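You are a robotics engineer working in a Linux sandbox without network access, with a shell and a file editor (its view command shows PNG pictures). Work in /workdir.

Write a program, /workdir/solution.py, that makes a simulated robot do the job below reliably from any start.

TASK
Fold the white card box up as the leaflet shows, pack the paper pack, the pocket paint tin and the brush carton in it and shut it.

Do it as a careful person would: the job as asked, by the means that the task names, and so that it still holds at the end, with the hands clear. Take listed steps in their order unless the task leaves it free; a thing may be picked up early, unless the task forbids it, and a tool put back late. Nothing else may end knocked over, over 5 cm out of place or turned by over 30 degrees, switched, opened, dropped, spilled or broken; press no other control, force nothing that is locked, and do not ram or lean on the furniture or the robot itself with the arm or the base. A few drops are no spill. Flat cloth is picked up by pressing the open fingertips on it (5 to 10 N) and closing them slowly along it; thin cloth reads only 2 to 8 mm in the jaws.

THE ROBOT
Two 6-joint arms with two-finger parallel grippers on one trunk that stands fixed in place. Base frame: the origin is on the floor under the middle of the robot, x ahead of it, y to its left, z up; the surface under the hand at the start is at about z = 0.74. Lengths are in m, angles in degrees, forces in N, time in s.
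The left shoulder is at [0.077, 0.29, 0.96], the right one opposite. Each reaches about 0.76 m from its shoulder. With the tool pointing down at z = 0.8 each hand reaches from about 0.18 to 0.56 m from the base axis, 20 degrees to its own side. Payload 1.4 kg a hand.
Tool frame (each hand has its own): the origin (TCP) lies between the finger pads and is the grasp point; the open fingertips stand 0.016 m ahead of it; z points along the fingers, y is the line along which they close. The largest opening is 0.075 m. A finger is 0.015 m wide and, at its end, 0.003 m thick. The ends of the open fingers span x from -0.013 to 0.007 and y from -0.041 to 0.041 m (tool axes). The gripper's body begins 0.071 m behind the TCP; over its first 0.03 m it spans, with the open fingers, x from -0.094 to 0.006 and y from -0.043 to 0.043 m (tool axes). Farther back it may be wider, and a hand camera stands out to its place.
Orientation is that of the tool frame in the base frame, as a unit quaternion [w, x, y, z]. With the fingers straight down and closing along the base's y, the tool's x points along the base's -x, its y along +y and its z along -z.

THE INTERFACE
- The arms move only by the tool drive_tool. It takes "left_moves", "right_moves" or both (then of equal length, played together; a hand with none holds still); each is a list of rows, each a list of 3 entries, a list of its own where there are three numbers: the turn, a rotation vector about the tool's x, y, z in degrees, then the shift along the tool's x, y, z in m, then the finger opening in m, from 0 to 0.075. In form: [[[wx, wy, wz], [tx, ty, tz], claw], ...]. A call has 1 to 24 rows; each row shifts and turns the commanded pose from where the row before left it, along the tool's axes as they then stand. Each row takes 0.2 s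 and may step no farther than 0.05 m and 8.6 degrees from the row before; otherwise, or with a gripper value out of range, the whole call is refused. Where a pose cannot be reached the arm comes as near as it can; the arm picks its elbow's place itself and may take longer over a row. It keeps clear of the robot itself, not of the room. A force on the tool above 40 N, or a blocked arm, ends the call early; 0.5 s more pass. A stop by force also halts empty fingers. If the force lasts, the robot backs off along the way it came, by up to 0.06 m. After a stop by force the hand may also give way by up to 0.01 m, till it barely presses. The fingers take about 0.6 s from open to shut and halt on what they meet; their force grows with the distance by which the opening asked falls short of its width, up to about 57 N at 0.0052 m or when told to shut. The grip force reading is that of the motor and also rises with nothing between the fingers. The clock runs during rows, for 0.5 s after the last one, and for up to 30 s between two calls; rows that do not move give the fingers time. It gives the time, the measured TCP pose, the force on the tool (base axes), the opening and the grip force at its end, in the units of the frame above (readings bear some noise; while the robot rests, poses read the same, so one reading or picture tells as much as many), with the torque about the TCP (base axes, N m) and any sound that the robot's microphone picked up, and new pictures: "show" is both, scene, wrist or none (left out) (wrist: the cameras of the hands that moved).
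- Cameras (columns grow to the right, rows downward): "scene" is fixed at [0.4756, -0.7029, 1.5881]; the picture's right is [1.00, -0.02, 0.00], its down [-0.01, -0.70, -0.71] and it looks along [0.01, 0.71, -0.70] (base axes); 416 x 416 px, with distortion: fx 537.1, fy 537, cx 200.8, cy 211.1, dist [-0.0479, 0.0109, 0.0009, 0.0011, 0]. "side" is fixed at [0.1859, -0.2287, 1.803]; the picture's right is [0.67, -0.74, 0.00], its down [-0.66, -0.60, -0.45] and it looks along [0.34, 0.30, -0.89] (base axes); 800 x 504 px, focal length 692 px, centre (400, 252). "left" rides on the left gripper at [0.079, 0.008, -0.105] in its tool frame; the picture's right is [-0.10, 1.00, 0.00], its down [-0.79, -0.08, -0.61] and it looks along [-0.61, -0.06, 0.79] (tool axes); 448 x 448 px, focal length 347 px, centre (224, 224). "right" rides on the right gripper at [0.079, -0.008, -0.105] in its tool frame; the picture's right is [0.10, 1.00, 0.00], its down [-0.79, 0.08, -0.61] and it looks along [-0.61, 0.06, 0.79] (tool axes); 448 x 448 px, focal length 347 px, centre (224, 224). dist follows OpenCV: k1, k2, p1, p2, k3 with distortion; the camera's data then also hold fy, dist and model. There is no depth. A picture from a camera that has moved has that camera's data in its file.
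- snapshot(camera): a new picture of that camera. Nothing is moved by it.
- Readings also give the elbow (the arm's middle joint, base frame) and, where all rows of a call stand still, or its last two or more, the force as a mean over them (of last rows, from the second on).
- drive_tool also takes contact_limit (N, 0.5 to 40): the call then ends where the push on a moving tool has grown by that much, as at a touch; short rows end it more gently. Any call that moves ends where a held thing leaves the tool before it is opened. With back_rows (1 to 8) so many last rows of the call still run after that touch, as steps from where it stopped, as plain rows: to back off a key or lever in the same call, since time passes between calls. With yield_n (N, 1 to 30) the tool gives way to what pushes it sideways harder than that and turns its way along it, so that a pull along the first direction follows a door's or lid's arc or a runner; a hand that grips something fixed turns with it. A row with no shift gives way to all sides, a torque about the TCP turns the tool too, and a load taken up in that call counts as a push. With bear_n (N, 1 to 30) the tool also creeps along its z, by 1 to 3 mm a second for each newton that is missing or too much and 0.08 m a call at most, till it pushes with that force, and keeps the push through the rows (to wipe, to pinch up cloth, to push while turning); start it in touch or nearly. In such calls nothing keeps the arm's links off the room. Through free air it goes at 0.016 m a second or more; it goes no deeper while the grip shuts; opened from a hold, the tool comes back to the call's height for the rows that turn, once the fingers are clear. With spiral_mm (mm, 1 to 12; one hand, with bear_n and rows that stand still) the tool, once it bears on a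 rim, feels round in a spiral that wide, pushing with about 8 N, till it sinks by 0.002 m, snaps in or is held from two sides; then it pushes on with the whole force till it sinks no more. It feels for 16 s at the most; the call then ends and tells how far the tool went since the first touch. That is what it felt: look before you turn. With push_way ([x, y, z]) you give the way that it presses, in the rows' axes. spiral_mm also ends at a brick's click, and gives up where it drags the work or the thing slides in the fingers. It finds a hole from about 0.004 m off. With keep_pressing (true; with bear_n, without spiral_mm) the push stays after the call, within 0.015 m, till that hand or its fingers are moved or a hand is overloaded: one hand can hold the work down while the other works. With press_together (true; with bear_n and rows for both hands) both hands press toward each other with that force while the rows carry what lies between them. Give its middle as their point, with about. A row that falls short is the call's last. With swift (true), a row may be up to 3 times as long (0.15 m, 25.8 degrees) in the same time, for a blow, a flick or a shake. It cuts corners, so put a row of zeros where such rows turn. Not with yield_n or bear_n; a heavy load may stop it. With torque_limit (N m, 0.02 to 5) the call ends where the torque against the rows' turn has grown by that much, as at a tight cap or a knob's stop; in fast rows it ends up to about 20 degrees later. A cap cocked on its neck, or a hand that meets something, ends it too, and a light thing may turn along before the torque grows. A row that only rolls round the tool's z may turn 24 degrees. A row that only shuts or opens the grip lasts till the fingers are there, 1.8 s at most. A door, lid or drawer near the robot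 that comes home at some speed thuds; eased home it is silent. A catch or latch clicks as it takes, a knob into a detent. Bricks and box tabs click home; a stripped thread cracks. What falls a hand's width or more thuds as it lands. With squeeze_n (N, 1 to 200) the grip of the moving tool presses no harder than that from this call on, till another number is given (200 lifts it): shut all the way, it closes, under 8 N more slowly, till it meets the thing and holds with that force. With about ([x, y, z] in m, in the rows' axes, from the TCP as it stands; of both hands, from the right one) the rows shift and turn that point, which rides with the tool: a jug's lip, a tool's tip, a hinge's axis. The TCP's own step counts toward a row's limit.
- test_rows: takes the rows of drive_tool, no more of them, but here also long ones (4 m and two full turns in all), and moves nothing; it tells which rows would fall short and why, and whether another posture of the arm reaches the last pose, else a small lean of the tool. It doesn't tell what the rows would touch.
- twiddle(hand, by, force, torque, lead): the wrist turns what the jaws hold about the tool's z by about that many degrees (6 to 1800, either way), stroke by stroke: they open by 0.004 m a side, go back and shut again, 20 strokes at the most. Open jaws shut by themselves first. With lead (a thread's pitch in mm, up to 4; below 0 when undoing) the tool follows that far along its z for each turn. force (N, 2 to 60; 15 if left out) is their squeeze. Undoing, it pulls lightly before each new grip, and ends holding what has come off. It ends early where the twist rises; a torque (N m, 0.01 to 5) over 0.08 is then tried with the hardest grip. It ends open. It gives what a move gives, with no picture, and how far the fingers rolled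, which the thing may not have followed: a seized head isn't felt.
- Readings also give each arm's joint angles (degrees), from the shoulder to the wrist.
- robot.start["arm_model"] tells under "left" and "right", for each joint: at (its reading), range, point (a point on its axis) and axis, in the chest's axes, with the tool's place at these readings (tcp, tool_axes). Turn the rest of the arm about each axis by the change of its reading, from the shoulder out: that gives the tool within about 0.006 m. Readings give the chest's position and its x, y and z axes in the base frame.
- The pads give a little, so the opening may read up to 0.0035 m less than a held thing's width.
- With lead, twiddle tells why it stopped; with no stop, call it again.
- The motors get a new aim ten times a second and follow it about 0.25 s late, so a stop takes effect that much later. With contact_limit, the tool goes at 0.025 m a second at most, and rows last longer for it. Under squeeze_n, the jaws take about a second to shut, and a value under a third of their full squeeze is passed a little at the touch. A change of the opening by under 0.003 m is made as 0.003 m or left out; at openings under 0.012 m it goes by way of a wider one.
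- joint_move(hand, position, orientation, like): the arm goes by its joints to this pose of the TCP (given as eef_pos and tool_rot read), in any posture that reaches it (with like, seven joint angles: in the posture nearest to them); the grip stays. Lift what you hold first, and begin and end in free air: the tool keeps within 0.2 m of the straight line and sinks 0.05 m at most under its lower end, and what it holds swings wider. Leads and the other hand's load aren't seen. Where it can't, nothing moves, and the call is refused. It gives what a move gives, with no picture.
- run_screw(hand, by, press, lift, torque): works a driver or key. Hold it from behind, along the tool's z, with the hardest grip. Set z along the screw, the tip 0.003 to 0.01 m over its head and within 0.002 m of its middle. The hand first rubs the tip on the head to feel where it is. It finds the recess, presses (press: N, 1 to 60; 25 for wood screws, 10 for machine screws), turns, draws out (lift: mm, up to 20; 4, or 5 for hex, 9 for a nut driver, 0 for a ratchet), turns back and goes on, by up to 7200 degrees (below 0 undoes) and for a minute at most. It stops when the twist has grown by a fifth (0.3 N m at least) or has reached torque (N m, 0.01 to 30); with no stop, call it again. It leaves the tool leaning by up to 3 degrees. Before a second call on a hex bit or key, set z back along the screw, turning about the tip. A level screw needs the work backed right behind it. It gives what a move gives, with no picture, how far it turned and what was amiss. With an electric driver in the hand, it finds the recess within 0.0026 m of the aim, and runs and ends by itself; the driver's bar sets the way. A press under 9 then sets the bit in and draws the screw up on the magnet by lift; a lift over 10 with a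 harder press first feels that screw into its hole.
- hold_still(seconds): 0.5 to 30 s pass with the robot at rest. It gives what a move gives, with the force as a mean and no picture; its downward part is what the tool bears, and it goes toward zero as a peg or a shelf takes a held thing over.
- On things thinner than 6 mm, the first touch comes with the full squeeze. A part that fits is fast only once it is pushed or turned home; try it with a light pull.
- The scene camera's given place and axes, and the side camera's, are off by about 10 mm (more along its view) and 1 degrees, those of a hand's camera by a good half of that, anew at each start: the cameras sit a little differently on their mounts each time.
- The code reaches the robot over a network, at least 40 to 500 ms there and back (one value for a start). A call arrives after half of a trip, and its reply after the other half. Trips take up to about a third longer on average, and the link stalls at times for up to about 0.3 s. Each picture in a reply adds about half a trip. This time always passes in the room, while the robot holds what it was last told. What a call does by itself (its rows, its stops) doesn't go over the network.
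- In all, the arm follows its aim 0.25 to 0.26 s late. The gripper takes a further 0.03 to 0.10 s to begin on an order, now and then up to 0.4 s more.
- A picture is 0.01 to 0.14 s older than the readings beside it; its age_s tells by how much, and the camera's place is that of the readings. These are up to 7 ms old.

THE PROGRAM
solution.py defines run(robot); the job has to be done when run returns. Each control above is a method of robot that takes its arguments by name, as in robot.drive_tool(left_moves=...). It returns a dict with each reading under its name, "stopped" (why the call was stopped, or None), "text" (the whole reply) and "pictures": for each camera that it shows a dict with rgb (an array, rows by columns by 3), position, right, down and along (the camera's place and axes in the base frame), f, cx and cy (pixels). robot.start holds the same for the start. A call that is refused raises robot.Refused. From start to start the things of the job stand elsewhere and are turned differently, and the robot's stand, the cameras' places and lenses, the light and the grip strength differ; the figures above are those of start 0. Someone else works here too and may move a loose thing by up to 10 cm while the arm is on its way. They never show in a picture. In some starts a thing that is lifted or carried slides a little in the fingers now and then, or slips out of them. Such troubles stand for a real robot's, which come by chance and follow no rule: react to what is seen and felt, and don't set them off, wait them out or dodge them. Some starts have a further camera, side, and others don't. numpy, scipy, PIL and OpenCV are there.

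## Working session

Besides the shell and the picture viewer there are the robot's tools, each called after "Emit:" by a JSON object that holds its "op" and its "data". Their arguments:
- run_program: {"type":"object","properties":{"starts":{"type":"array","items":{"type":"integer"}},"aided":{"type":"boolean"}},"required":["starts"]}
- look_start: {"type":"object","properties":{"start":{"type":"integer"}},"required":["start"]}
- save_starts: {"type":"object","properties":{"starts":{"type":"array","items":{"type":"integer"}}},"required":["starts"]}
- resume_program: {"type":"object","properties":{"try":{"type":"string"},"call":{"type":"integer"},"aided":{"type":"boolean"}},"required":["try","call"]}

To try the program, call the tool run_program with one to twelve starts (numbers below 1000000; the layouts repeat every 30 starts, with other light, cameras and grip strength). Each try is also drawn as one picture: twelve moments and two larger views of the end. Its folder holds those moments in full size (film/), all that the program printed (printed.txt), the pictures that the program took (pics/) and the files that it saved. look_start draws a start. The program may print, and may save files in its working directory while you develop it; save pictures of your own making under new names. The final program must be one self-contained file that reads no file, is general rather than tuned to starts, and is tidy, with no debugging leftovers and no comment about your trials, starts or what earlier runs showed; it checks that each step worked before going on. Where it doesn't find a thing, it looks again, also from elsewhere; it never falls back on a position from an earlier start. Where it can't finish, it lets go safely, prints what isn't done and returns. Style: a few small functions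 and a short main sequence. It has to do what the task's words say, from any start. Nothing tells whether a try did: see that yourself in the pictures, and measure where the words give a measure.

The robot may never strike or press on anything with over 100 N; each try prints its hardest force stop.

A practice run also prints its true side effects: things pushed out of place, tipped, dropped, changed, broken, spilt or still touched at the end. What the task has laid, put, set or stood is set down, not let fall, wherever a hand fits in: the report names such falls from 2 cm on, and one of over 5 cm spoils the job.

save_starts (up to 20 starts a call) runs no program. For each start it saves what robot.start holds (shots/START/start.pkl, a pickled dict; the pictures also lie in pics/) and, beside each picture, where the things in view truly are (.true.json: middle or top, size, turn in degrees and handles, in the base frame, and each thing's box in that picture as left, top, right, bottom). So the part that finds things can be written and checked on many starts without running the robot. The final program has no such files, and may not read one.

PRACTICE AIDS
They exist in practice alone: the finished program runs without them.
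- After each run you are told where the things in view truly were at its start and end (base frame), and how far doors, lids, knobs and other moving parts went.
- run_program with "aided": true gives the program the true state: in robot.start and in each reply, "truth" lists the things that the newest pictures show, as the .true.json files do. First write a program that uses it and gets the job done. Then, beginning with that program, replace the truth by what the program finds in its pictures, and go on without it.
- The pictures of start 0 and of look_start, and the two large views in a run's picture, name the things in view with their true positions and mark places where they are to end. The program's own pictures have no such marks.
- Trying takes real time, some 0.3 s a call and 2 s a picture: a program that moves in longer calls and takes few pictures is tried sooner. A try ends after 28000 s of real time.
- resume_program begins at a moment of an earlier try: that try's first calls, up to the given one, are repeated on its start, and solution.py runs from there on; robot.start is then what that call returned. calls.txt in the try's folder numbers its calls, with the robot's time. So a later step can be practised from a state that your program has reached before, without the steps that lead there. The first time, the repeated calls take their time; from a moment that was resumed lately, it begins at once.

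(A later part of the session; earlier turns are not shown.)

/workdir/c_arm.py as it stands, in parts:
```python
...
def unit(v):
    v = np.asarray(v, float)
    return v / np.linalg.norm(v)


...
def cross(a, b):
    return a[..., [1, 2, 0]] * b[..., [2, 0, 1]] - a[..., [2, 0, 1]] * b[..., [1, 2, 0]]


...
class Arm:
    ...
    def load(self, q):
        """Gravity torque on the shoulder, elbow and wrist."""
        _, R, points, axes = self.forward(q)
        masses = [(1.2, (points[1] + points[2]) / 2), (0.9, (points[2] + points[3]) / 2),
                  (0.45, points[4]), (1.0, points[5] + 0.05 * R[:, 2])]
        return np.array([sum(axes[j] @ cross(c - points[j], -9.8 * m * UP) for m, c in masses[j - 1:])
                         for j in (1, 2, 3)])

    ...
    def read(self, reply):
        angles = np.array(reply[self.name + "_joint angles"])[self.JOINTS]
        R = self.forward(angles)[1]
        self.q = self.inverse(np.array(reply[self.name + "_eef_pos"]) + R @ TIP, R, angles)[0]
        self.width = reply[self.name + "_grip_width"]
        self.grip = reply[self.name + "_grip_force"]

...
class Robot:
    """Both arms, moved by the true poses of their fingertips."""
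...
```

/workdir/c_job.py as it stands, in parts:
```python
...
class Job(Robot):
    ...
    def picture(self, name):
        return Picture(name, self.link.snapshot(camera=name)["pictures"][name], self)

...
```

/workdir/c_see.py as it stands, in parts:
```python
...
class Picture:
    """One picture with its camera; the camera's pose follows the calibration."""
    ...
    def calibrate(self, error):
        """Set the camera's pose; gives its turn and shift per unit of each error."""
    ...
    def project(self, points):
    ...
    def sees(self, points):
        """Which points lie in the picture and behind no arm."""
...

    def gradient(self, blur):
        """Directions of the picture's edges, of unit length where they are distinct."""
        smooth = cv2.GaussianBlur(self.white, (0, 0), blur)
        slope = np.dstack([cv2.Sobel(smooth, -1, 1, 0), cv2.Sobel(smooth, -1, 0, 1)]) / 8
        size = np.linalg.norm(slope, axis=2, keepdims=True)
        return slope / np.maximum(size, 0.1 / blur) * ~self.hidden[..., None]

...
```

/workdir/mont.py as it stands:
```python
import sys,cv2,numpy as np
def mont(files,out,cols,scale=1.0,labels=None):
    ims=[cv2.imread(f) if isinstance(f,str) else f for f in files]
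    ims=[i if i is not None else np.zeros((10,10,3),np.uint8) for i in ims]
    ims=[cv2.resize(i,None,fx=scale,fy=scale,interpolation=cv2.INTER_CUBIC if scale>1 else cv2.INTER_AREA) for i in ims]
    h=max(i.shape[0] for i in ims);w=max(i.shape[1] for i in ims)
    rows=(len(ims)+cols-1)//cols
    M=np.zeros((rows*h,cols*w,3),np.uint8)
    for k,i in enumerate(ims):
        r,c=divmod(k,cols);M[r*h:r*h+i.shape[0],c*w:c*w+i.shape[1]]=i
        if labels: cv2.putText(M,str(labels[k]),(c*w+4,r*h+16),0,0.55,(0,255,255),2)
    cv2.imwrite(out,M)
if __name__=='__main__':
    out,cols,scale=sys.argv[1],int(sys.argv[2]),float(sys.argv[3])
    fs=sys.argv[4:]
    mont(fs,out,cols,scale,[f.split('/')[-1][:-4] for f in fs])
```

Emit:
{"op": "resume_program", "data": {"try": "085_start18", "call": 463, "aided": true}}

```text
start 18: the program ran to its end; ended at 916 s after 34 calls; force stops 0; side effects: none; picture: runs/090_start18/film.png
truly, at the start (base frame, m): white card box middle [0.425, 0.082, 0.741], turned 0.0 degrees; paper pack middle [0.293, -0.107, 0.748], turned 147.0 degrees; white card box inside top [0.425, 0.083, 0.743], turned 0.0 degrees; pocket paint tin middle [0.311, -0.221, 0.749], turned -162.0 degrees; brush carton middle [0.585, -0.137, 0.748], turned -134.0 degrees; white card box left side middle [0.313, 0.081, 0.741], turned to 0.0 degrees (shut 90.0, open 0.0); white card box left back ear middle [0.313, 0.182, 0.741], turned to 0.0 degrees (shut 90.0, open 0.0); white card box left front ear middle [0.313, -0.021, 0.741], turned to -0.0 degrees (shut 90.0, open 0.0); white card box back wall middle [0.424, 0.183, 0.741], turned to -0.0 degrees (shut 90.0, open 0.0); white card box front wall middle [0.425, -0.02,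 0.741], turned to -0.0 degrees (shut 90.0, open 0.0); white card box wall top middle [0.425, -0.049, 0.741], turned to -0.0 degrees (shut 90.0, open 0.0); white card box left lid wing middle [0.323, 0.283, 0.741], turned to 0.0 degrees (shut 90.0, open 0.0); white card box inner wall middle [0.425, -0.077, 0.741], turned to -0.0 degrees (shut 90.0, open 0.0); white card box lid middle [0.424, 0.28, 0.741], turned to 0.0 degrees (shut 90.0, open 0.0); white card box right side middle [0.536, 0.082, 0.741], turned to 0.0 degrees (shut 90.0, open 0.0); white card box right back ear middle [0.536, 0.183, 0.741], turned to 0.0 degrees (shut 90.0, open 0.0)
truly, at the end (base frame, m): white card box middle [0.388, 0.163, 0.742], turned -6.0 degrees; paper pack middle [0.293, -0.107, 0.748], turned 147.0 degrees; white card box inside top [0.388, 0.164, 0.743], turned -6.0 degrees; pocket paint tin middle [0.311, -0.221, 0.749], turned -162.0 degrees; brush carton middle [0.585, -0.137, 0.748], turned -134.0 degrees; white card box wall top middle [0.38, 0.09, 0.792], turned to 75.6 degrees (shut 90.0, open 0.0); white card box front wall middle [0.38, 0.086, 0.767], turned to 89.6 degrees (shut 90.0, open 0.0); white card box inner wall middle [0.381, 0.093, 0.769], turned to 103.3 degrees (shut 90.0, open 0.0); white card box lid middle [0.389, 0.168, 0.788], turned to 93.0 degrees (shut 90.0, open 0.0); white card box back wall middle [0.397, 0.239, 0.767], turned to 89.7 degrees (shut 90.0, open 0.0); white card box right lid wing middle [0.47, 0.157, 0.769], turned to 89.9 degrees (shut 90.0, open 0.0); white card box right side middle [0.474, 0.153, 0.767], turned to 89.7 degrees (shut 90.0, open 0.0); white card box left lid wing middle [0.306, 0.175, 0.769], turned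 to 87.9 degrees (shut 90.0, open 0.0); white card box left side middle [0.302, 0.172, 0.767], turned to 89.5 degrees (shut 90.0, open 0.0); leaflet middle [0.755, 0.184, 0.873], turned -103.0 degrees
truly, parts that move: white card box left side turns from 90 (shut) to 0 (open) degrees: 0 at the start, 0 to 89.5 on the way, 89.5 at the end; white card box left back ear turns from 90 (shut) to 0 (open) degrees: 0 at the start, 0 to 0 on the way, 0 at the end; white card box left front ear turns from 90 (shut) to 0 (open) degrees: -0 at the start, -0 to -0 on the way, -0 at the end; white card box back wall turns from 90 (shut) to 0 (open) degrees: -0 at the start, -0 to 90.5 on the way, 89.7 at the end; white card box front wall turns from 90 (shut) to 0 (open) degrees: -0 at the start, -0 to 89.6 on the way, 89.6 at the end; white card box wall top turns from 90 (shut) to 0 (open) degrees: -0 at the start, -0 to 75.7 on the way, 75.6 at the end; white card box left lid wing turns from 90 (shut) to 0 (open) degrees: 0 at the start, 0 to 87.9 on the way, 87.9 at the end; white card box inner wall turns from 90 (shut) to 0 (open) degrees: -0 at the start, -0 to 103.3 on the way, 103.3 at the end
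```

```bash
cd /workdir && cat runs/090_start18/log.txt; python3 -c "
import cv2
im=cv2.imread('runs/090_start18/shots.png');cv2.imwrite('v/a.png',cv2.resize(im[:896],None,fx=0.75,fy=0.75,interpolation=cv2.INTER_AREA))"
```

```text
152.5 60.0
466 near l(22,59,56)F(1,1,1)g60 r(7,-82,109)F(2,5,-3)g0  | 18 0 -1 t0
467 154 68 l(21,58,54)F(1,1,1)g60 r(7,-77,92)F(2,6,-4)g0 lid=65 flap=70 | 17 0 -1 t0
468 155 85 l(21,58,54)F(1,0,1)g60 r(6,-69,85)F(1,5,-3)g0 flap=86 | 17 2 -2 t0
469 158 98 l(22,58,54)F(0,-0,1)g60 r(5,-62,78)F(1,6,-2)g0 lid=68 flap=99 | 17 2 -2 t0
470 160 103 l(22,58,54)F(0,-1,1)g60 r(5,-58,77)F(1,6,-1)g0 flap=105 | 18 2 -2 t0
      back 89 [77 27] lid 68 [12 80] flap 106 [-56  88] LW 87  RW 90 
saved at 472
473 down 160 l(19,53,54)F(1,-5,-8)g60 r(4,-57,70)F(-1,-1,3)g0 lid=71 flap=114 | 16 2 -2 t0
      back 90 [75 27] lid 71 [ 7 74] flap 114 [-58  76] LW 87  RW 90 
476 down 163 l(19,52,53)F(1,-5,-10)g57 r(4,-58,68)F(-1,-0,3)g0  | 16 1 -2 t0
      back 90 [76 27] lid 73 [ 7 71] flap 115 [-58  71] LW 87  RW 90 
479 down 166 l(18,52,53)F(1,-5,-12)g57 r(4,-58,67)F(-1,0,3)g0 lid=75 | 16 1 -2 t0
      back 90 [76 27] lid 75 [ 7 70] flap 115 [-58  67] LW 87  RW 90 
482 down 170 l(18,53,50)F(1,-4,-14)g57 r(2,-61,63)F(-1,1,3)g0 lid=80 | 16 1 -2 t0
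      back 90 [76 27] lid 80 [ 5 64] flap 114 [-60  56] LW 87  RW 90 
485 down 175 l(18,54,48)F(1,-4,-17)g57 r(1,-64,59)F(-0,2,3)g0 lid=84 flap=108 | 16 1 -2 t0
      back 90 [76 27] lid 84 [ 5 59] flap 108 [-61  46] LW 88  RW 90 
488 off l(12,52,44)F(-0,-1,-9)g57 r(9,-121,79)F(-2,-5,3)g0 lid=90 flap=90 | 10 -2 -2 t0
      back 90 [76 27] lid 90 [ 5 52] flap 90 [-66  31] LW 88  RW 90 
490 pressed l(10,54,42)F(-0,2,-18)g57 r(8,-121,80)F(-2,-4,3)g0 lid=93 flap=88 | 9 -1 -2 t0
      back 90 [77 27] lid 93 [ 5 48] flap 88 [-66  24] LW 88  RW 90 
saved at 492
493 free l(19,60,116)F(-2,2,9)g63 r(8,-121,80)F(-2,-4,3)g0  | 9 -1 -2 t0
      back 90 [77 27] lid 93 [ 5 48] flap 87 [-66  24] LW 88  RW 90 
      back 90 [77 27] lid 93 [ 5 48] flap 87 [-66  24] LW 88  RW 90 
```

View /workdir/v/a.png

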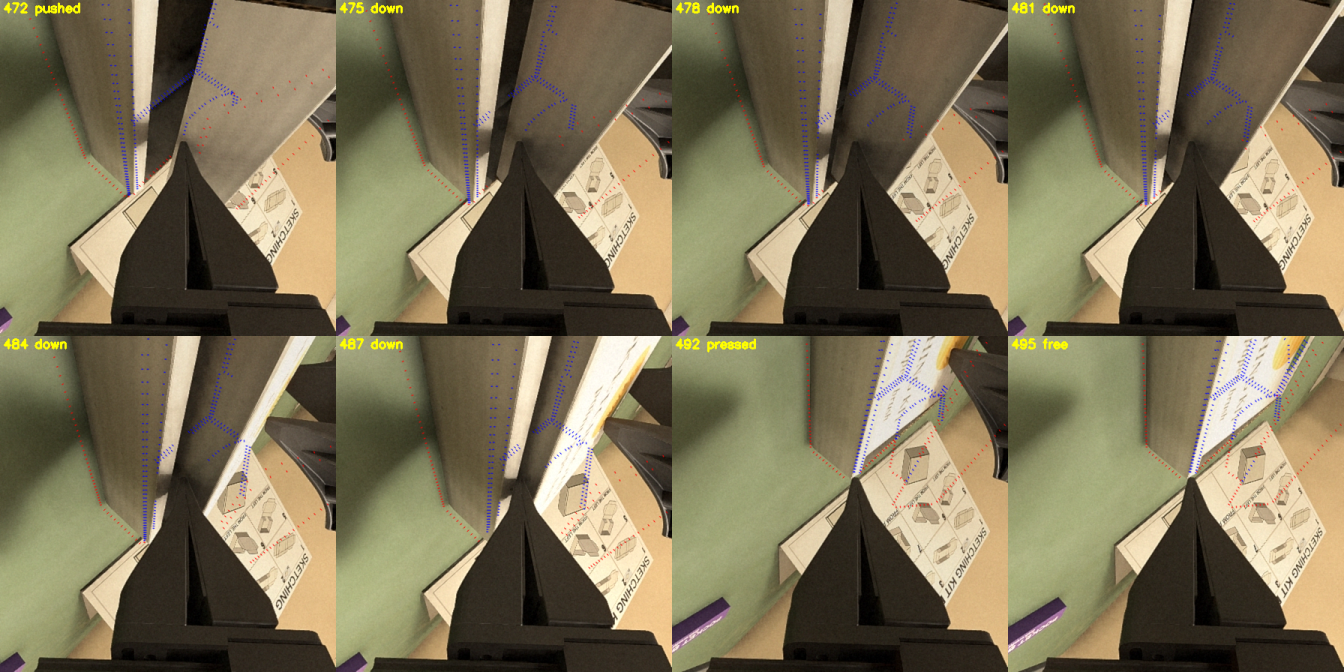

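```bash
cd /workdir && cat t_lay.py | head -40; python3 - <<'EOF'
import json,glob,numpy as np,pickle
for s in range(30):
    T={}
    for f in glob.glob(f'shots/{s}/pics/*.true.json')+glob.glob(f'shots/{s}/*.true.json'):
        d=json.load(open(f))
        for t in (d if isinstance(d,list) else d.get('things',[])): T[t['name']]=t
    if s==0: print(T['paper pack'], [k for k in T if 'box' not in k])
    o=[]
    b=T['white card box'];o.append('box %.2f %.2f %4.0f'%(*b['centre'][:2],b['yaw']))
    for n in('paper pack','pocket paint tin','brush carton'):
        t=T.get(n)
        if not t: o.append('none');continue
        c=np.array(t['centre'][:2]);d=c-[0.06,-0.3];az=np.degrees(np.arctan2(d[1],d[0]))
        o.append('%.2f %5.2f r%.2f a%3.0f'%(*c,np.linalg.norm(d),(t['yaw']-az+90)%180-90))
    l=T.get('leaflet');o.append('leaf %.2f %.2f %.0f'%(*l['centre'][:2],l['yaw']) if l else '')
    print('%2d'%s,' | '.join(o))
EOF
```

```text
from c_see import *
from dev import *
import json,time,sys
from mont import mont
class K: pass
ims=[];cell=0.004
xs=np.arange(0.85,0.12,-cell);ys=np.arange(0.75,-0.35,-cell)
grid=np.stack(np.meshgrid(xs,ys,[TABLE],indexing='ij'),-1)[:,:,0]
LAY={}
for s in range(30):
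    k=K();k.start=pickle.load(open(f'shots/{s}/start.pkl','rb'))
    bot=Robot(k);w=World(bot);P=[Picture(n,k.start['pictures'][n],bot) for n in ['side','scene'] if n in k.start['pictures']]
    w.find_blank(P);p=P[0];p.calibrate(w.state[w.PARTS[p.name]])
    v=cv2.remap(p.rgb[...,::-1].copy(),p.project(grid).astype(np.float32),None,cv2.INTER_LINEAR)
    g=np.abs(np.diff(cv2.GaussianBlur(np.log(v+12.),(0,0),1),axis=0)).sum(2)
    prof=np.median(g[:,(ys>-0.2)&(ys<0.7)],axis=1)*((xs[1:]<0.38)&(xs[1:]>0.18))
    xe=xs[prof.argmax()]-cell/2
    T={}
    for f in glob.glob(f'shots/{s}/pics/*true.json') if (glob:=__import__('glob')) else []:
        for t in json.load(open(f))['things']:T[t['name']]=t
    b=T['white card box'];it=[T.get(n) for n in('paper pack','pocket paint tin','brush carton')]
    LAY[s]=dict(xe=xe,box=b,items=it)
    print(s,'xe %.2f'%xe,'box %.2f %.2f %4.0f'%(*b['centre'][:2],b['yaw']),*['(%.2f %.2f %4.0f)'%(*t['centre'][:2],t['yaw']) if t else '?' for t in it])
    cv2.line(v,(0,int((0.85-xe)/cell)),(999,int((0.85-xe)/cell)),(0,0,255),1)
    cv2.line(v,(0,int((0.85-.6)/cell)),(999,int((0.85-.6)/cell)),(255,0,0),1)
    for y in(0,0.3,0.6): cv2.line(v,(int((0.75-y)/cell),0),(int((0.75-y)/cell),999),(255,0,0),1)
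    ims.append(v)
mont(ims,'v/a.png',6,1,[str(i) for i in range(30)]);pickle.dump(LAY,open('lay.pkl','wb'))
{'name': 'paper pack', 'centre': [0.602, -0.117, 0.748], 'size': [0.088, 0.055, 0.016], 'yaw': 168.0, 'tilt': 0, 'foot_top_z': [0.74, 0.756]} ['paper pack', 'pocket paint tin', 'brush carton']
 0 box 0.47 0.13   18 | 0.60 -0.12 r0.57 a-31 | 0.50 -0.13 r0.47 a 49 | 0.69 -0.19 r0.64 a-13 | 
 1 box 0.44 0.17    2 | 0.46 -0.15 r0.43 a 76 | 0.35 -0.15 r0.32 a 60 | 0.58 -0.14 r0.54 a  0 | 
 2 box 0.55 0.29   35 | 0.54 -0.01 r0.56 a 55 | 0.43  0.03 r0.50 a 76 | 0.70 -0.06 r0.69 a-11 | 
 3 box 0.45 0.22   25 | 0.45 -0.08 r0.45 a 56 | 0.34 -0.09 r0.35 a-33 | 0.57 -0.05 r0.57 a -9 | 
 4 box 0.43 0.20   10 | 0.32 -0.06 r0.35 a  9 | 0.25 -0.21 r0.21 a-82 | 0.45 -0.21 r0.40 a -3 | 
 5 box 0.39 0.19    7 | 0.42 -0.10 r0.42 a-35 | 0.29 -0.02 r0.37 a 31 | 0.48 -0.01 r0.51 a-13 | 
 6 box 0.40 0.08    2 | 0.38 -0.22 r0.33 a-27 | 0.25 -0.17 r0.23 a-47 | 0.51 -0.22 r0.45 a 34 | 
 7 box 0.44 0.29  141 | 0.48 -0.06 r0.49 a-47 | 0.33 -0.15 r0.31 a-82 | 0.61 -0.11 r0.58 a 66 | 
 8 box 0.44 0.18   10 | 0.43 -0.09 r0.42 a 69 | 0.32 -0.04 r0.37 a 13 | 0.58 -0.07 r0.57 a-88 | 
 9 box 0.42 0.24   24 | 0.47 -0.03 r0.49 a 46 | 0.46 -0.13 r0.43 a-21 | 0.59 -0.00 r0.61 a 61 | 
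10 box 0.39 0.19  -25 | 0.43 -0.10 r0.42 a  0 | 0.30 -0.13 r0.30 a 20 | 0.56 -0.11 r0.54 a-57 | 
11 box 0.42 0.15  -10 | 0.46 -0.20 r0.41 a-84 | 0.31 -0.15 r0.29 a 75 | 0.62 -0.09 r0.60 a  2 | 
12 box 0.34 0.12   -3 | 0.32 -0.16 r0.30 a-21 | 0.55 -0.07 r0.54 a-62 | 0.43 -0.21 r0.38 a-74 | 
13 box 0.43 0.24   -1 | 0.52 -0.03 r0.53 a 30 | 0.38 -0.08 r0.39 a-80 | 0.66 -0.03 r0.65 a 58 | 
14 box 0.50 0.07   23 | 0.72 -0.12 r0.69 a 47 | 0.46 -0.17 r0.42 a-37 | 0.60 -0.23 r0.55 a 18 | 
15 box 0.42 0.22   12 | 0.53 -0.02 r0.55 a 81 | 0.35 -0.11 r0.35 a 82 | 0.57 -0.18 r0.52 a 53 | 
16 box 0.46 0.29   -6 | 0.57  0.05 r0.62 a 77 | 0.41 -0.06 r0.42 a-39 | 0.53 -0.17 r0.48 a 77 | 
17 box 0.52 0.15   15 | 0.69 -0.08 r0.67 a-41 | 0.36 -0.04 r0.40 a 69 | 0.50 -0.11 r0.48 a 12 | 
18 box 0.42 0.08    0 | 0.29 -0.11 r0.30 a-73 | 0.31 -0.22 r0.26 a  1 | 0.58 -0.14 r0.55 a 29 | 
19 box 0.34 0.16    6 | 0.64 -0.14 r0.60 a 71 | 0.47 -0.09 r0.46 a 41 | 0.31 -0.11 r0.32 a 85 | 
20 box 0.51 0.09   24 | 0.61 -0.28 r0.55 a 30 | 0.48 -0.14 r0.45 a-57 | 0.65 -0.15 r0.61 a 87 | 
21 box 0.49 0.14  -24 | 0.45 -0.10 r0.43 a 38 | 0.48 -0.22 r0.43 a 18 | 0.34 -0.14 r0.32 a 26 | 
22 box 0.51 0.03   20 | 0.57 -0.23 r0.51 a-70 | 0.43 -0.23 r0.38 a-32 | 0.70 -0.28 r0.64 a -2 | 
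23 box 0.47 0.13  -13 | 0.42 -0.14 r0.39 a 75 | 0.30 -0.17 r0.28 a 35 | 0.55 -0.11 r0.53 a 81 | 
24 box 0.55 0.14   18 | 0.47 -0.12 r0.44 a 38 | 0.41 -0.24 r0.35 a -3 | 0.73 -0.15 r0.68 a 24 | 
25 box 0.54 0.15   38 | 0.56 -0.25 r0.51 a -7 | 0.43 -0.15 r0.40 a 66 | 0.58 -0.13 r0.55 a-77 | 
26 box 0.49 0.26    9 | 0.43 -0.10 r0.42 a 75 | 0.32 -0.07 r0.35 a -6 | 0.59 -0.10 r0.57 a -3 | 
27 box 0.50 0.18  -33 | 0.50 -0.08 r0.49 a 38 | 0.67 -0.10 r0.65 a 69 | 0.77 -0.18 r0.72 a 18 | 
28 box 0.46 0.15    5 | 0.41 -0.11 r0.40 a 44 | 0.32 -0.04 r0.37 a 57 | 0.53 -0.09 r0.51 a  3 | 
29 box 0.40 0.17   13 | 0.45 -0.11 r0.43 a-40 | 0.30 -0.12 r0.30 a-38 | 0.65 -0.09 r0.62 a 78 | 
```

```bash
cd /workdir && cat mont.py; cat > t_crop.py <<'EOF'
from c_see import *
import pickle
from mont import mont
class K: pass
LAY=pickle.load(open('lay.pkl','rb'));ims=[]
for s in range(30):
    k=K();k.start=pickle.load(open(f'shots/{s}/start.pkl','rb'))
    bot=Robot(k);rows=[]
    for n in('side','scene'):
        p=Picture(n,k.start['pictures'][n],bot);row=[]
        for t in LAY[s]['items']:
            u=p.project(np.array(t['centre']))
            row.append(cv2.getRectSubPix(p.rgb[...,::-1].copy(),(84,76),tuple(map(float,u))))
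        rows.append(np.hstack(row))
    ims.append(np.vstack(rows))
mont(ims,'v/a.png',6,1,[str(i) for i in range(30)])
EOF
python3 t_crop.py
```

```text
import sys,cv2,numpy as np
def mont(files,out,cols,scale=1.0,labels=None):
    ims=[cv2.imread(f) if isinstance(f,str) else f for f in files]
    ims=[i if i is not None else np.zeros((10,10,3),np.uint8) for i in ims]
    ims=[cv2.resize(i,None,fx=scale,fy=scale,interpolation=cv2.INTER_CUBIC if scale>1 else cv2.INTER_AREA) for i in ims]
    h=max(i.shape[0] for i in ims);w=max(i.shape[1] for i in ims)
    rows=(len(ims)+cols-1)//cols
    M=np.zeros((rows*h,cols*w,3),np.uint8)
    for k,i in enumerate(ims):
        r,c=divmod(k,cols);M[r*h:r*h+i.shape[0],c*w:c*w+i.shape[1]]=i
        if labels: cv2.putText(M,str(labels[k]),(c*w+4,r*h+16),0,0.55,(0,255,255),2)
    cv2.imwrite(out,M)
if __name__=='__main__':
    out,cols,scale=sys.argv[1],int(sys.argv[2]),float(sys.argv[3])
    fs=sys.argv[4:]
    mont(fs,out,cols,scale,[f.split('/')[-1][:-4] for f in fs])
```

View /workdir/v/a.png

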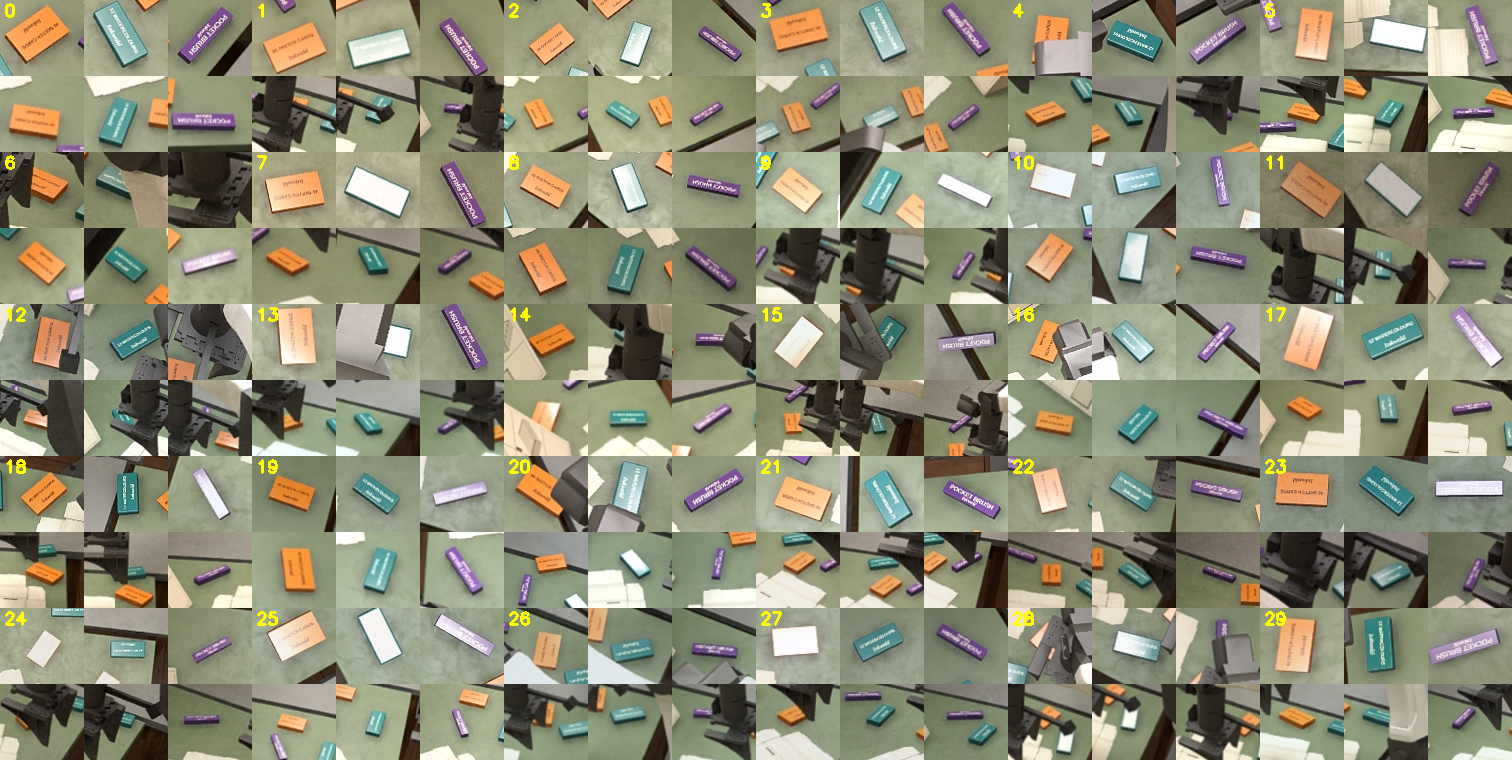

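```bash
cd /workdir && python3 -c "
from mont import mont
import glob
mont([glob.glob(f'shots/{s}/pics/*side.png')[0] for s in (15,16,27,4)],'v/a.png',2,0.85,['15','16','27','4'])"
```

```text
(no output)
```

View /workdir/v/a.png

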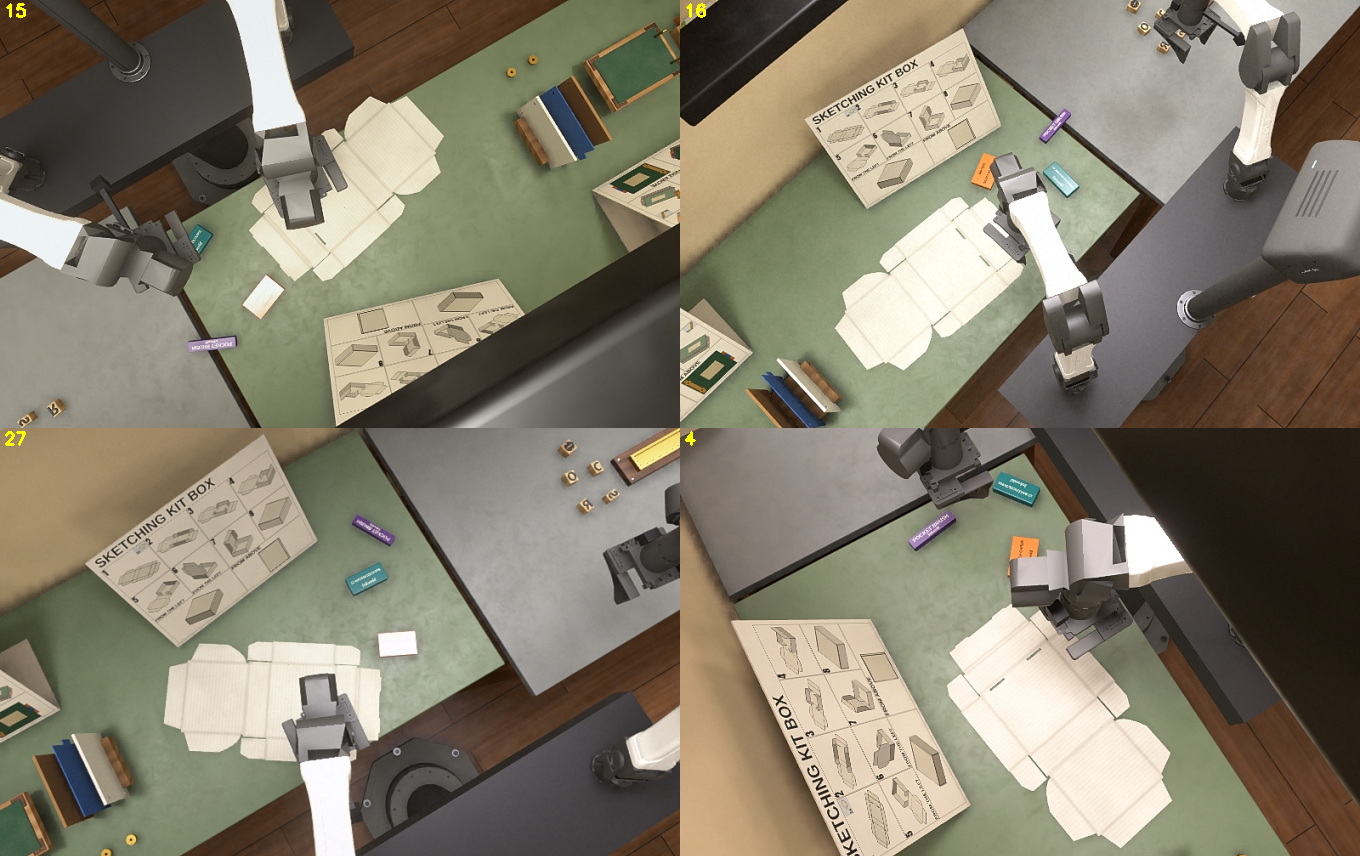

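```bash
cd /workdir && python3 -c "
from mont import mont
import glob,pickle
L=pickle.load(open('lay.pkl','rb'));print([round(L[s]['xe'],2) for s in range(30)])
mont([glob.glob(f'shots/7/pics/*{c}.png')[0] for c in ('side','scene')],'v/a.png',2,1)"; python3 - <<'EOF'
import json,glob
for s in (7,18,5,12):
  for f in glob.glob(f'/workdir/shots/{s}/pics/*true.json'):
    d=json.load(open(f))
    print(s,f[-16:],[ (t['name'],t['centre'],t.get('size'),t.get('yaw')) for t in d['things'] if 'leaf' in t['name']])
EOF
```

```text
[np.float64(0.33), np.float64(0.23), np.float64(0.32), np.float64(0.23), np.float64(0.19), np.float64(0.24), np.float64(0.18), np.float64(0.24), np.float64(0.23), np.float64(0.24), np.float64(0.24), np.float64(0.24), np.float64(0.19), np.float64(0.29), np.float64(0.33), np.float64(0.29), np.float64(0.24), np.float64(0.28), np.float64(0.23), np.float64(0.18), np.float64(0.34), np.float64(0.29), np.float64(0.34), np.float64(0.23), np.float64(0.34), np.float64(0.34), np.float64(0.24), np.float64(0.34), np.float64(0.24), np.float64(0.24)]
7 0_side.true.json []
7 _scene.true.json []
7 _right.true.json []
7 0_left.true.json []
18 0_side.true.json []
18 _scene.true.json []
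18 _right.true.json []
18 0_left.true.json []
5 0_side.true.json []
5 _scene.true.json []
5 _right.true.json []
5 0_left.true.json []
12 0_side.true.json []
12 _scene.true.json []
12 _right.true.json []
12 0_left.true.json []
```

View /workdir/v/a.png

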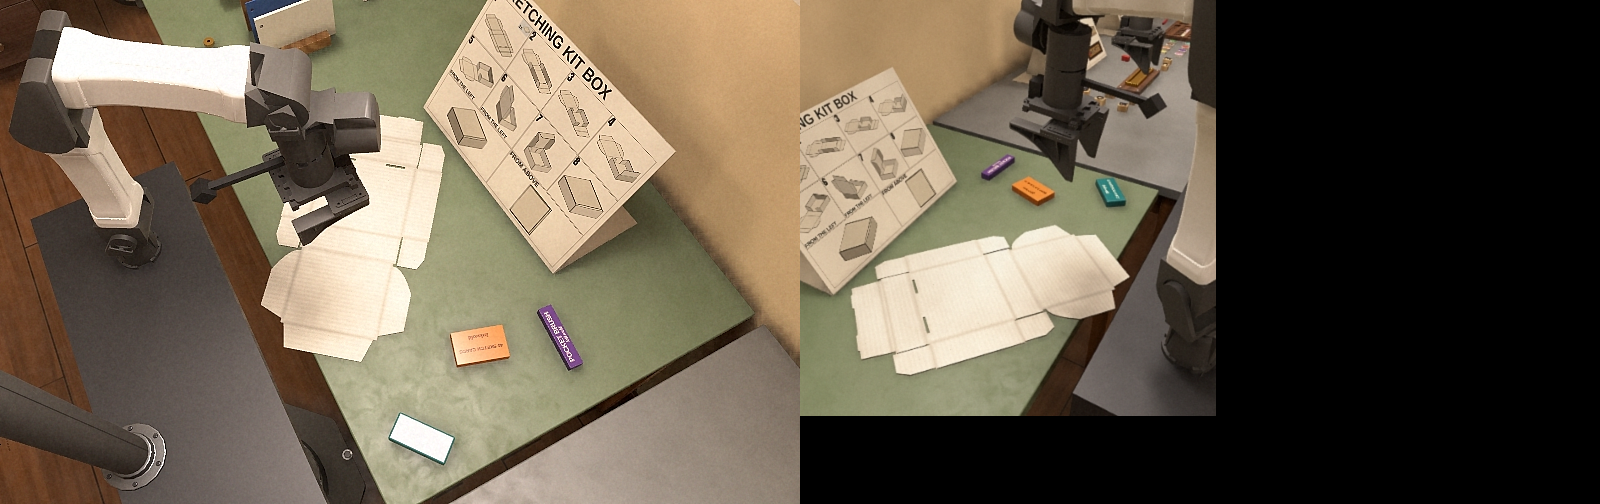

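```bash
cd /workdir && cat >> c_see.py <<'EOF'


def table_edge(picture):
    """How far ahead of the robot the table begins."""
    grid, view, seen = picture.from_above((0.16, -0.15), (0.38, 0.6), TABLE, 0.004)
    steps = np.abs(np.diff(cv2.GaussianBlur(view, (0, 0), 1), axis=0)).sum(2)
    return grid[1:, 0, 0], np.percentile(steps * seen[1:], 60, axis=1)


class Item:
    """One of the coloured blocks that go into the box."""

    def __init__(self, name, size, colour, slot):
        self.name, self.size, self.slot = name, np.array(size) / 1000, slot
        self.colour = unit(np.log(colour) - np.log(colour).mean())
        self.centre, self.yaw = None, 0.0

    def corners(self, centre=None, angle=None):
        centre, angle = (self.centre, self.yaw) if centre is None else (centre, angle)
        return centre + np.array(list(itertools.product((-0.5, 0.5), repeat=3))) * self.size @ yaw(angle).T

    def blobs(self, view, seen):
        """Outlines of the patches that have the item's colour, with or without glare on them."""
        light = view.mean(2)
        chroma = view - light[..., None]
        tint = chroma @ self.colour - 0.8 * np.linalg.norm(cross(chroma, self.colour), axis=2)
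        light -= np.median(light[seen])
        masks = [tint > level for level in (0.07, 0.12, 0.2, 0.3, 0.42)] + [(tint > 0.12) | (light > level) for level in (0.15, 0.3)]
        for mask in masks:
            mask = cv2.morphologyEx((mask & seen).astype(np.uint8), cv2.MORPH_CLOSE, np.ones((3, 3)))
            for outline in cv2.findContours(mask, cv2.RETR_LIST, cv2.CHAIN_APPROX_SIMPLE)[0]:
                if cv2.contourArea(outline, True) < -150:
                    inside = cv2.fillPoly(np.zeros_like(mask), [outline], 1) > 0
                    if np.mean(tint[inside] > 0.12) > 0.08:
                        yield outline[:, 0, ::-1]

    def find(self, picture, low=(0.18, -0.42), high=(0.86, 0.6), floor=TABLE):
        """Look for the item between two corners, lying at a height; True if it was found."""
        height, cell, fits = floor + self.size[2] / 2, 0.0015 if picture.arm else 0.002, []
        _, view, seen = picture.from_above(low, high, height, cell)
        for outline in self.blobs(view, seen) if seen.any() else ():
            middle, sides, angle = cv2.minAreaRect(outline)
            centre, angle = np.r_[low[:2] + cell * np.array(middle), height], angle + 90 * (sides[0] < sides[1])
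            rays = self.corners(centre, angle) - picture.position
            shape = ((picture.position + rays * (height - picture.position[2]) / rays[:, 2:] - centre) @ yaw(angle))[:, :2]
            area = cv2.contourArea(cv2.convexHull((shape / cell).astype(np.float32)))
            misfit = (np.abs(np.ptp(shape, axis=0) - cell * (np.sort(sides)[::-1] + 0.5)).sum()
                      + 0.05 * abs(1 - cv2.contourArea(outline) / area))
            fits.append((misfit, len(fits), centre - yaw(angle)[:, :2] @ (shape.max(0) + shape.min(0)) / 2, angle))
        self.misfit = min(fits)[0] if fits else 1  # dev
        if not fits or min(fits)[0] > 0.018:
            return False
        self.centre, self.yaw = min(fits)[2:]
        return True
EOF
python3 - <<'EOF'
s=open('/workdir/c_see.py').read()
s=s.replace('''    def gradient(self, blur):''','''    def from_above(self, low, high, height, cell):
        """A level grid between two corners, the logarithms of the colours on it, and where they are seen."""
        grid = np.stack(np.meshgrid(np.arange(low[0], high[0], cell), np.arange(low[1], high[1], cell), [height],
                                    indexing="ij"), axis=-1)[:, :, 0]
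        view = cv2.remap(self.rgb, self.project(grid).astype(np.float32), None, cv2.INTER_LINEAR)
        return grid, np.log(view + np.float32(12)), np.array([self.sees(row) for row in grid])

    def gradient(self, blur):''')
open('/workdir/c_see.py','w').write(s)
EOF
cat > t_item.py <<'EOF'
from c_see import *
import pickle,time
class K: pass
LAY=pickle.load(open('lay.pkl','rb'))
IT=[Item("paper pack",(88,55,16),(235,135,60),0),Item("tin",(95,45,18),(50,125,120),0),Item("brush",(110,24,17),(105,60,130),0)]
for s in range(30):
    k=K();k.start=pickle.load(open(f'shots/{s}/start.pkl','rb'))
    bot=Robot(k);o=[];t0=time.time();prof=0
    for n in('side','scene','right'):
        p=Picture(n,k.start['pictures'][n],bot);p.calibrate(np.zeros(21 if p.arm else 6));row=[]
        if not p.arm: xs,pr=table_edge(p);row.append('%3.0f'%(1000*(xs[pr.argmax()]-LAY[s]['xe'])))
        for it,t in zip(IT,LAY[s]['items']):
            vis=p.sees(it.corners(np.array(t['centre']),t['yaw'])).mean()
            if it.find(p): row.append('%3.0f/%2.0f/%2.0f'%(1000*np.linalg.norm(it.centre-t['centre']),abs((it.yaw-t['yaw']+90)%180-90),1000*it.misfit))
            else: row.append('  MISS %2.0f'%min(99,1000*it.misfit) if vis==1 else '        -')
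        o.append(' '.join(row))
    print('%2d'%s,' | '.join(o),'%.0fs'%(time.time()-t0))
EOF
python3 t_item.py
```

```text
 0   4  10/ 1/ 5  11/ 1/ 8   8/ 0/10 | -12  22/ 0/ 6  22/ 0/12  21/ 1/12 |         -         -         - 1s
 1  -4  17/ 0/ 6   MISS 99  16/ 0/17 |  12         -         -         - |         -         -         - 1s
 2   0  20/ 0/ 5   MISS 99  20/ 0/15 |   0  21/ 1/ 6  21/ 1/17   MISS 25 |         -         -         - 1s
 3  12  15/ 0/ 6  13/ 0/ 6  18/ 0/ 7 |  -8  13/ 2/ 7   MISS 83   MISS 19 |         -         -         - 1s
 4   0         -   7/ 0/15   4/ 0/ 7 |   4  12/ 1/ 4  15/ 0/10         - |         -         -  10/ 1/ 9 1s
 5   4  23/ 0/14   MISS 99  21/ 0/ 9 |  -8         -  10/ 0/11  11/ 1/12 |         -         -         - 1s
 6   8         -         -         - | 132   8/ 1/ 5   5/ 1/15   MISS 99 |  14/ 1/ 5         -         - 1s
 7  -4   4/ 0/ 6   MISS 99   6/ 0/12 | -44  25/ 1/12         -   MISS 23 |         -         -         - 1s
 8   8   7/ 0/ 7   5/ 0/12   9/ 0/10 |  -8   8/ 1/ 5   9/ 1/11   8/ 1/14 |         -         -         - 1s
 9   4   1/ 1/11   1/ 0/ 7   MISS 99 |   0         -         -   7/ 1/17 |  17/ 5/ 7  11/ 2/ 3  22/ 6/ 8 1s
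10   4   MISS 43  22/ 0/ 5  21/ 0/ 6 |   8  19/ 0/11  18/ 0/ 5  20/ 1/ 7 |         -         -         - 1s
11   8  16/ 1/12   MISS 99  18/ 0/13 |   4         -         -  12/ 1/13 |  36/ 3/13         -         - 1s
12   4         -         -         - |   4         -         -         - |  31/ 1/ 5  45/ 2/ 5         - 1s
13   0   MISS 19         -  11/ 0/10 |   8         -   MISS 22         - |  31/ 5/ 3  17/ 6/14  44/ 5/16 1s
14 -12  14/ 1/ 8         -         - |  12   MISS 29   4/ 1/14   MISS 29 |   MISS 20  18/ 1/13   MISS 19 1s
15   4   MISS 19         -   2/ 1/13 |   4         -         -         - |  19/ 2/ 5  12/ 2/ 9         - 1s
16   4         -   2/ 1/17   4/ 1/ 8 |  -4  20/ 0/ 7  16/ 1/ 9  16/ 3/14 |         -         -         - 1s
17  -8   MISS 19  15/ 1/ 8  14/ 0/13 |   8  47/ 0/17   MISS 22   MISS 24 |   3/ 2/ 5   8/ 2/12   6/ 2/16 1s
18   8   MISS 99   4/ 1/ 7   MISS 99 |  -4  19/ 0/ 7         -   MISS 37 |   MISS 45  19/ 0/ 7  27/ 1/11 1s
19   4   5/ 0/ 7   4/ 0/ 6   MISS 99 |  36   8/ 0/ 5   5/ 0/ 5   3/ 1/ 7 |         -         -         - 1s
20   8         -         -   8/ 0/ 8 |  -4  33/ 0/12  28/ 1/ 6  29/ 1/ 8 |         -  70/ 3/15   MISS 40 1s
21  12  14/ 2/ 5  14/ 0/ 8  15/ 0/ 9 |  -4  37/ 1/ 5         -         - |  16/ 2/ 8  17/ 1/17  11/ 1/ 8 1s
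22   0   MISS 23   7/ 0/ 9   7/ 0/13 |  -8  22/ 0/ 6         -   MISS 32 |   7/ 1/ 4   5/ 0/17         - 1s
23   4   8/ 0/ 5   7/ 0/ 6   MISS 99 |  -8         -         -         - |         -         -         - 1s
24 -12   MISS 20  10/ 0/ 6  11/ 0/ 7 |  12         -         -  28/ 1/15 |         -         -         - 1s
25   8  19/ 0/12  19/ 2/ 5   MISS 99 |   4   9/ 2/ 6   9/ 2/13   MISS 25 |         -         -         - 1s
26 -12         -         -         - |  12         -         -         - |  11/ 5/ 5  10/ 5/ 5  22/ 5/ 6 1s
27   0   MISS 99  11/ 3/ 5  12/ 1/ 7 |   4         -  39/ 3/11  41/ 1/12 |         -         -         - 1s
28   0 690/17/12   7/ 1/ 9         - |  12         -         -         - |  20/ 1/ 4  22/ 2/ 5  17/ 0/17 1s
29  -8  10/ 0/10  13/ 1/ 8   8/ 0/ 7 |   8         -         -  31/ 0/15 |   5/ 1/ 4   4/ 1/13  12/ 2/15 1s
```

```bash
cd /workdir && for r in 076 082 083; do echo "== $r"; sed -n '5,$p' runs/${r}_start18/solution.py | cut -c1-330; done; head -22 runs/083_start18/log.txt | cut -c1-150
```

```text
== 076
    quiet()
    bot=Job(Link(robot));L,R=bot.arms;w=bot.world
    restore(bot,'075_start18',138);bot.link.angles()
    for n,a in(('left back ear',92),('right back ear',92),('right front ear',86),('left front ear',86)): fold_ear(bot,n,a)
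    save(bot)
    fold_inner(bot,np.array([385,180,0]))
    save(bot)
    roll_front(bot);seat_front(bot);save(bot)
    fold_panel(bot,L,'left wing',87,155)
    fold_panel(bot,L,'right wing',87,155)
    save(bot)
    fold_panel(bot,L,'flap',94,165)
    save(bot)
    lift_lid(bot)
    save(bot)
== 082
    quiet()
    bot=Job(Link(robot));left,right=bot.arms;w=bot.world
    restore(bot,'076_start18',400);bot.link.angles()
    crease,radius=take_panel(bot,left,'flap');save(bot);bend(bot,left,crease,radius,108);let_go(bot,left)
    lift_lid(bot)
    box=bot.box
    tip,R,o=lid_pose(box,8,205,25,75,0,0)[:3]
    bot.travel(left,tip,R,o,0.125); lid_state(bot); save(bot)
    for k in [(7,190,32,75,0,0),(7,160,42,75,0,0),(10,128,45,75,0,0),(45,120,45,75,0,0),(90,115,45,75,-1.5,0),(115,115,42,75,-2,-1)]:
        bot.follow({left:[lid_pose(box,*k)]},step=0.012); status(bot,str(k),[left])
    for k in [(115,50,-2,-1),(115,68,0,-3)]:
        bot.follow({left:[corner_pose(box,*k)]},step=0.008); status(bot,str(k),[left]); shot(bot,left,str(k))
    lid_state(bot); save(bot)
    y=box.local(right.pose[0])[1]-5
    bot.follow({right:[front_pose(box,-35,y-5,24,2,24,0,0),front_pose(box,-35,y-5,60,25,26,0,0),front_pose(box,-35,y-80,70,45,26,0,0),front_pose(box,-35,y-200,90,45,26,0,0)]},step=0.01); status(bot,'off',[right,left]);save(bot)
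    for k in [(125,72,0,-3),(140,80,0,-2),(150,92,0,-2),(157,104,0,-2),(167,104,0,-2)]:
        bot.follow({left:[corner_pose(box,*k)]},step=0.008); status(bot,str(k)+'gf%.0f'%left.grip,[left]); lid_state(bot); shot(bot,left,str(k))
    for k in [(167,115,-15,60,0,-2),(170,115,0,60,0,-3),(180,115,5,60,0,-6)]:
        bot.follow({left:[lid_pose(box,*k)]},step=0.008); status(bot,str(k),[left]); lid_state(bot); shot(bot,left,str(k))
    save(bot)
    for k in [(175,115,5,60,0,0),(165,115,5,60,0,0),(150,115,5,60,0,0)]:
        bot.follow({left:[lid_pose(box,*k)]},step=0.008); status(bot,str(k),[left]); lid_state(bot)
    bot.link.hold_still(seconds=20);lid_state(bot)
== 083
    quiet()
    bot=Job(Link(robot));left,right=bot.arms;w=bot.world
    restore(bot,'082_start18',439);bot.link.angles()
    box=bot.box
    bot.follow({right:[(None,None,0.03,FREE)]*3+[clamp_pose(box,-73,24,0,30)]+[clamp_pose(box,-73,24,0,0)]*3+[clamp_pose(box,-73,24,0,0,8)]},step=0.01);status(bot,'clamp',[right])
    for k in [(7,190,32,75,0,0),(7,160,42,75,0,0),(10,128,45,75,0,0),(45,120,45,75,0,0),(90,115,45,75,-1.5,0),(106,115,45,75,-1.5,0)]:
        bot.follow({left:[lid_pose(box,*k)]},step=0.012); status(bot,str(k),[left])
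    for k in [(106,56,-1.5,0),(106,76,0,-3.5)]:
        bot.follow({left:[corner_pose(box,*k)]},step=0.008); status(bot,str(k),[left]); shot(bot,left,str(k))
    lid_state(bot); save(bot)
    bot.follow({right:[clamp_pose(box,-73,24,0,22)]*3+[clamp_pose(box,-77,65,15,22),clamp_pose(box,-150,75,35,22),clamp_pose(box,-270,95,35,22)]},step=0.01); status(bot,'off',[right,left]);save(bot)
    for k in [(115,76,0,-3),(125,76,0,-2.5),(140,80,0,-2),(150,92,0,-2),(157,104,0,-2),(167,104,0,-2)]:
        bot.follow({left:[corner_pose(box,*k)]},step=0.008); status(bot,str(k)+'gf%.0f'%left.grip,[left]); lid_state(bot); shot(bot,left,str(k))
    for k in [(167,115,-15,60,0,-2),(170,115,0,60,0,-3),(180,115,5,60,0,-6)]:
        bot.follow({left:[lid_pose(box,*k)]},step=0.008); status(bot,str(k),[left]); lid_state(bot); shot(bot,left,str(k))
    save(bot)
    for k in [(175,115,5,60,0,0),(165,115,5,60,0,0),(150,115,5,60,0,0)]:
        bot.follow({left:[lid_pose(box,*k)]},step=0.008); status(bot,str(k),[left]); lid_state(bot)
    bot.link.hold_still(seconds=20);lid_state(bot)
440 clamp r(-62,-73,18)F(-0,-0,-5)g8  | 13 -2 -1 t0
441 (7, 190, 32, 75, 0, 0) l(21,284,48)F(-0,1,4)g75  | 13 -2 -1 t0
442 (7, 160, 42, 75, 0, 0) l(20,259,49)F(0,1,3)g75  | 13 -2 -1 t0
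443 (10, 128, 45, 75, 0, 0) l(18,226,54)F(2,-1,0)g75 back=12 | 13 -2 -1 t0
444 (45, 120, 45, 75, 0, 0) l(21,179,138)F(0,-1,2)g75 back=34 lid=7 | 14 -2 -2 t0
445 (90, 115, 45, 75, -1.5, 0) l(19,61,188)F(1,-1,1)g75 lid=10 | 14 -3 -2 t0
446 (106, 115, 45, 75, -1.5, 0) l(20,22,188)F(1,-3,-1)g75 back=90 | 14 -4 -2 t0
447 (106, 56, -1.5, 0) l(23,28,185)F(-0,0,1)g48 flap=53 | 15 -5 -3 t0
449 (106, 76, 0, -3.5) l(23,32,186)F(1,-3,-8)g43  | 15 -5 -3 t0
      back 90 [76 27] lid 12 [ 60 121] flap 54 [ 25 199] LW 87  RW 90 
saved at 451
453 off r(-57,-269,94)F(-5,-7,8)g21 l(22,33,181)F(-0,-0,-2)g43 top=76 flap=74 | 13 -8 -3 t0
saved at 453
454 (115, 76, 0, -3)gf2 l(19,9,164)F(-0,1,-0)g43 lid=21 flap=90 | 12 -8 -4 t0
      back 90 [76 27] lid 21 [ 49 118] flap 90 [  4 177] LW 87  RW 90 
457 (125, 76, 0, -2.5)gf1 l(17,-11,151)F(-0,1,-2)g43 lid=32 | 12 -8 -4 t0
      back 90 [76 27] lid 32 [ 37 112] flap 88 [-19 161] LW 87  RW 90 
460 (140, 80, 0, -2)gf0 l(16,-35,123)F(-0,1,0)g43 lid=51 flap=85 | 13 -5 -3 t0
      back 90 [76 27] lid 51 [20 96] flap 85 [-49 126] LW 87  RW 90 
463 (150, 92, 0, -2)gf0 l(16,-43,100)F(-1,0,2)g38 lid=65 flap=75 | 13 6 -3 t0
      back 90 [76 27] lid 65 [11 81] flap 75 [-67  95] LW 87  RW 90 
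466 (157, 104, 0, -2)gf0 l(16,-47,83)F(-0,0,2)g34 lid=74 flap=70 | 13 11 -2 t0
```

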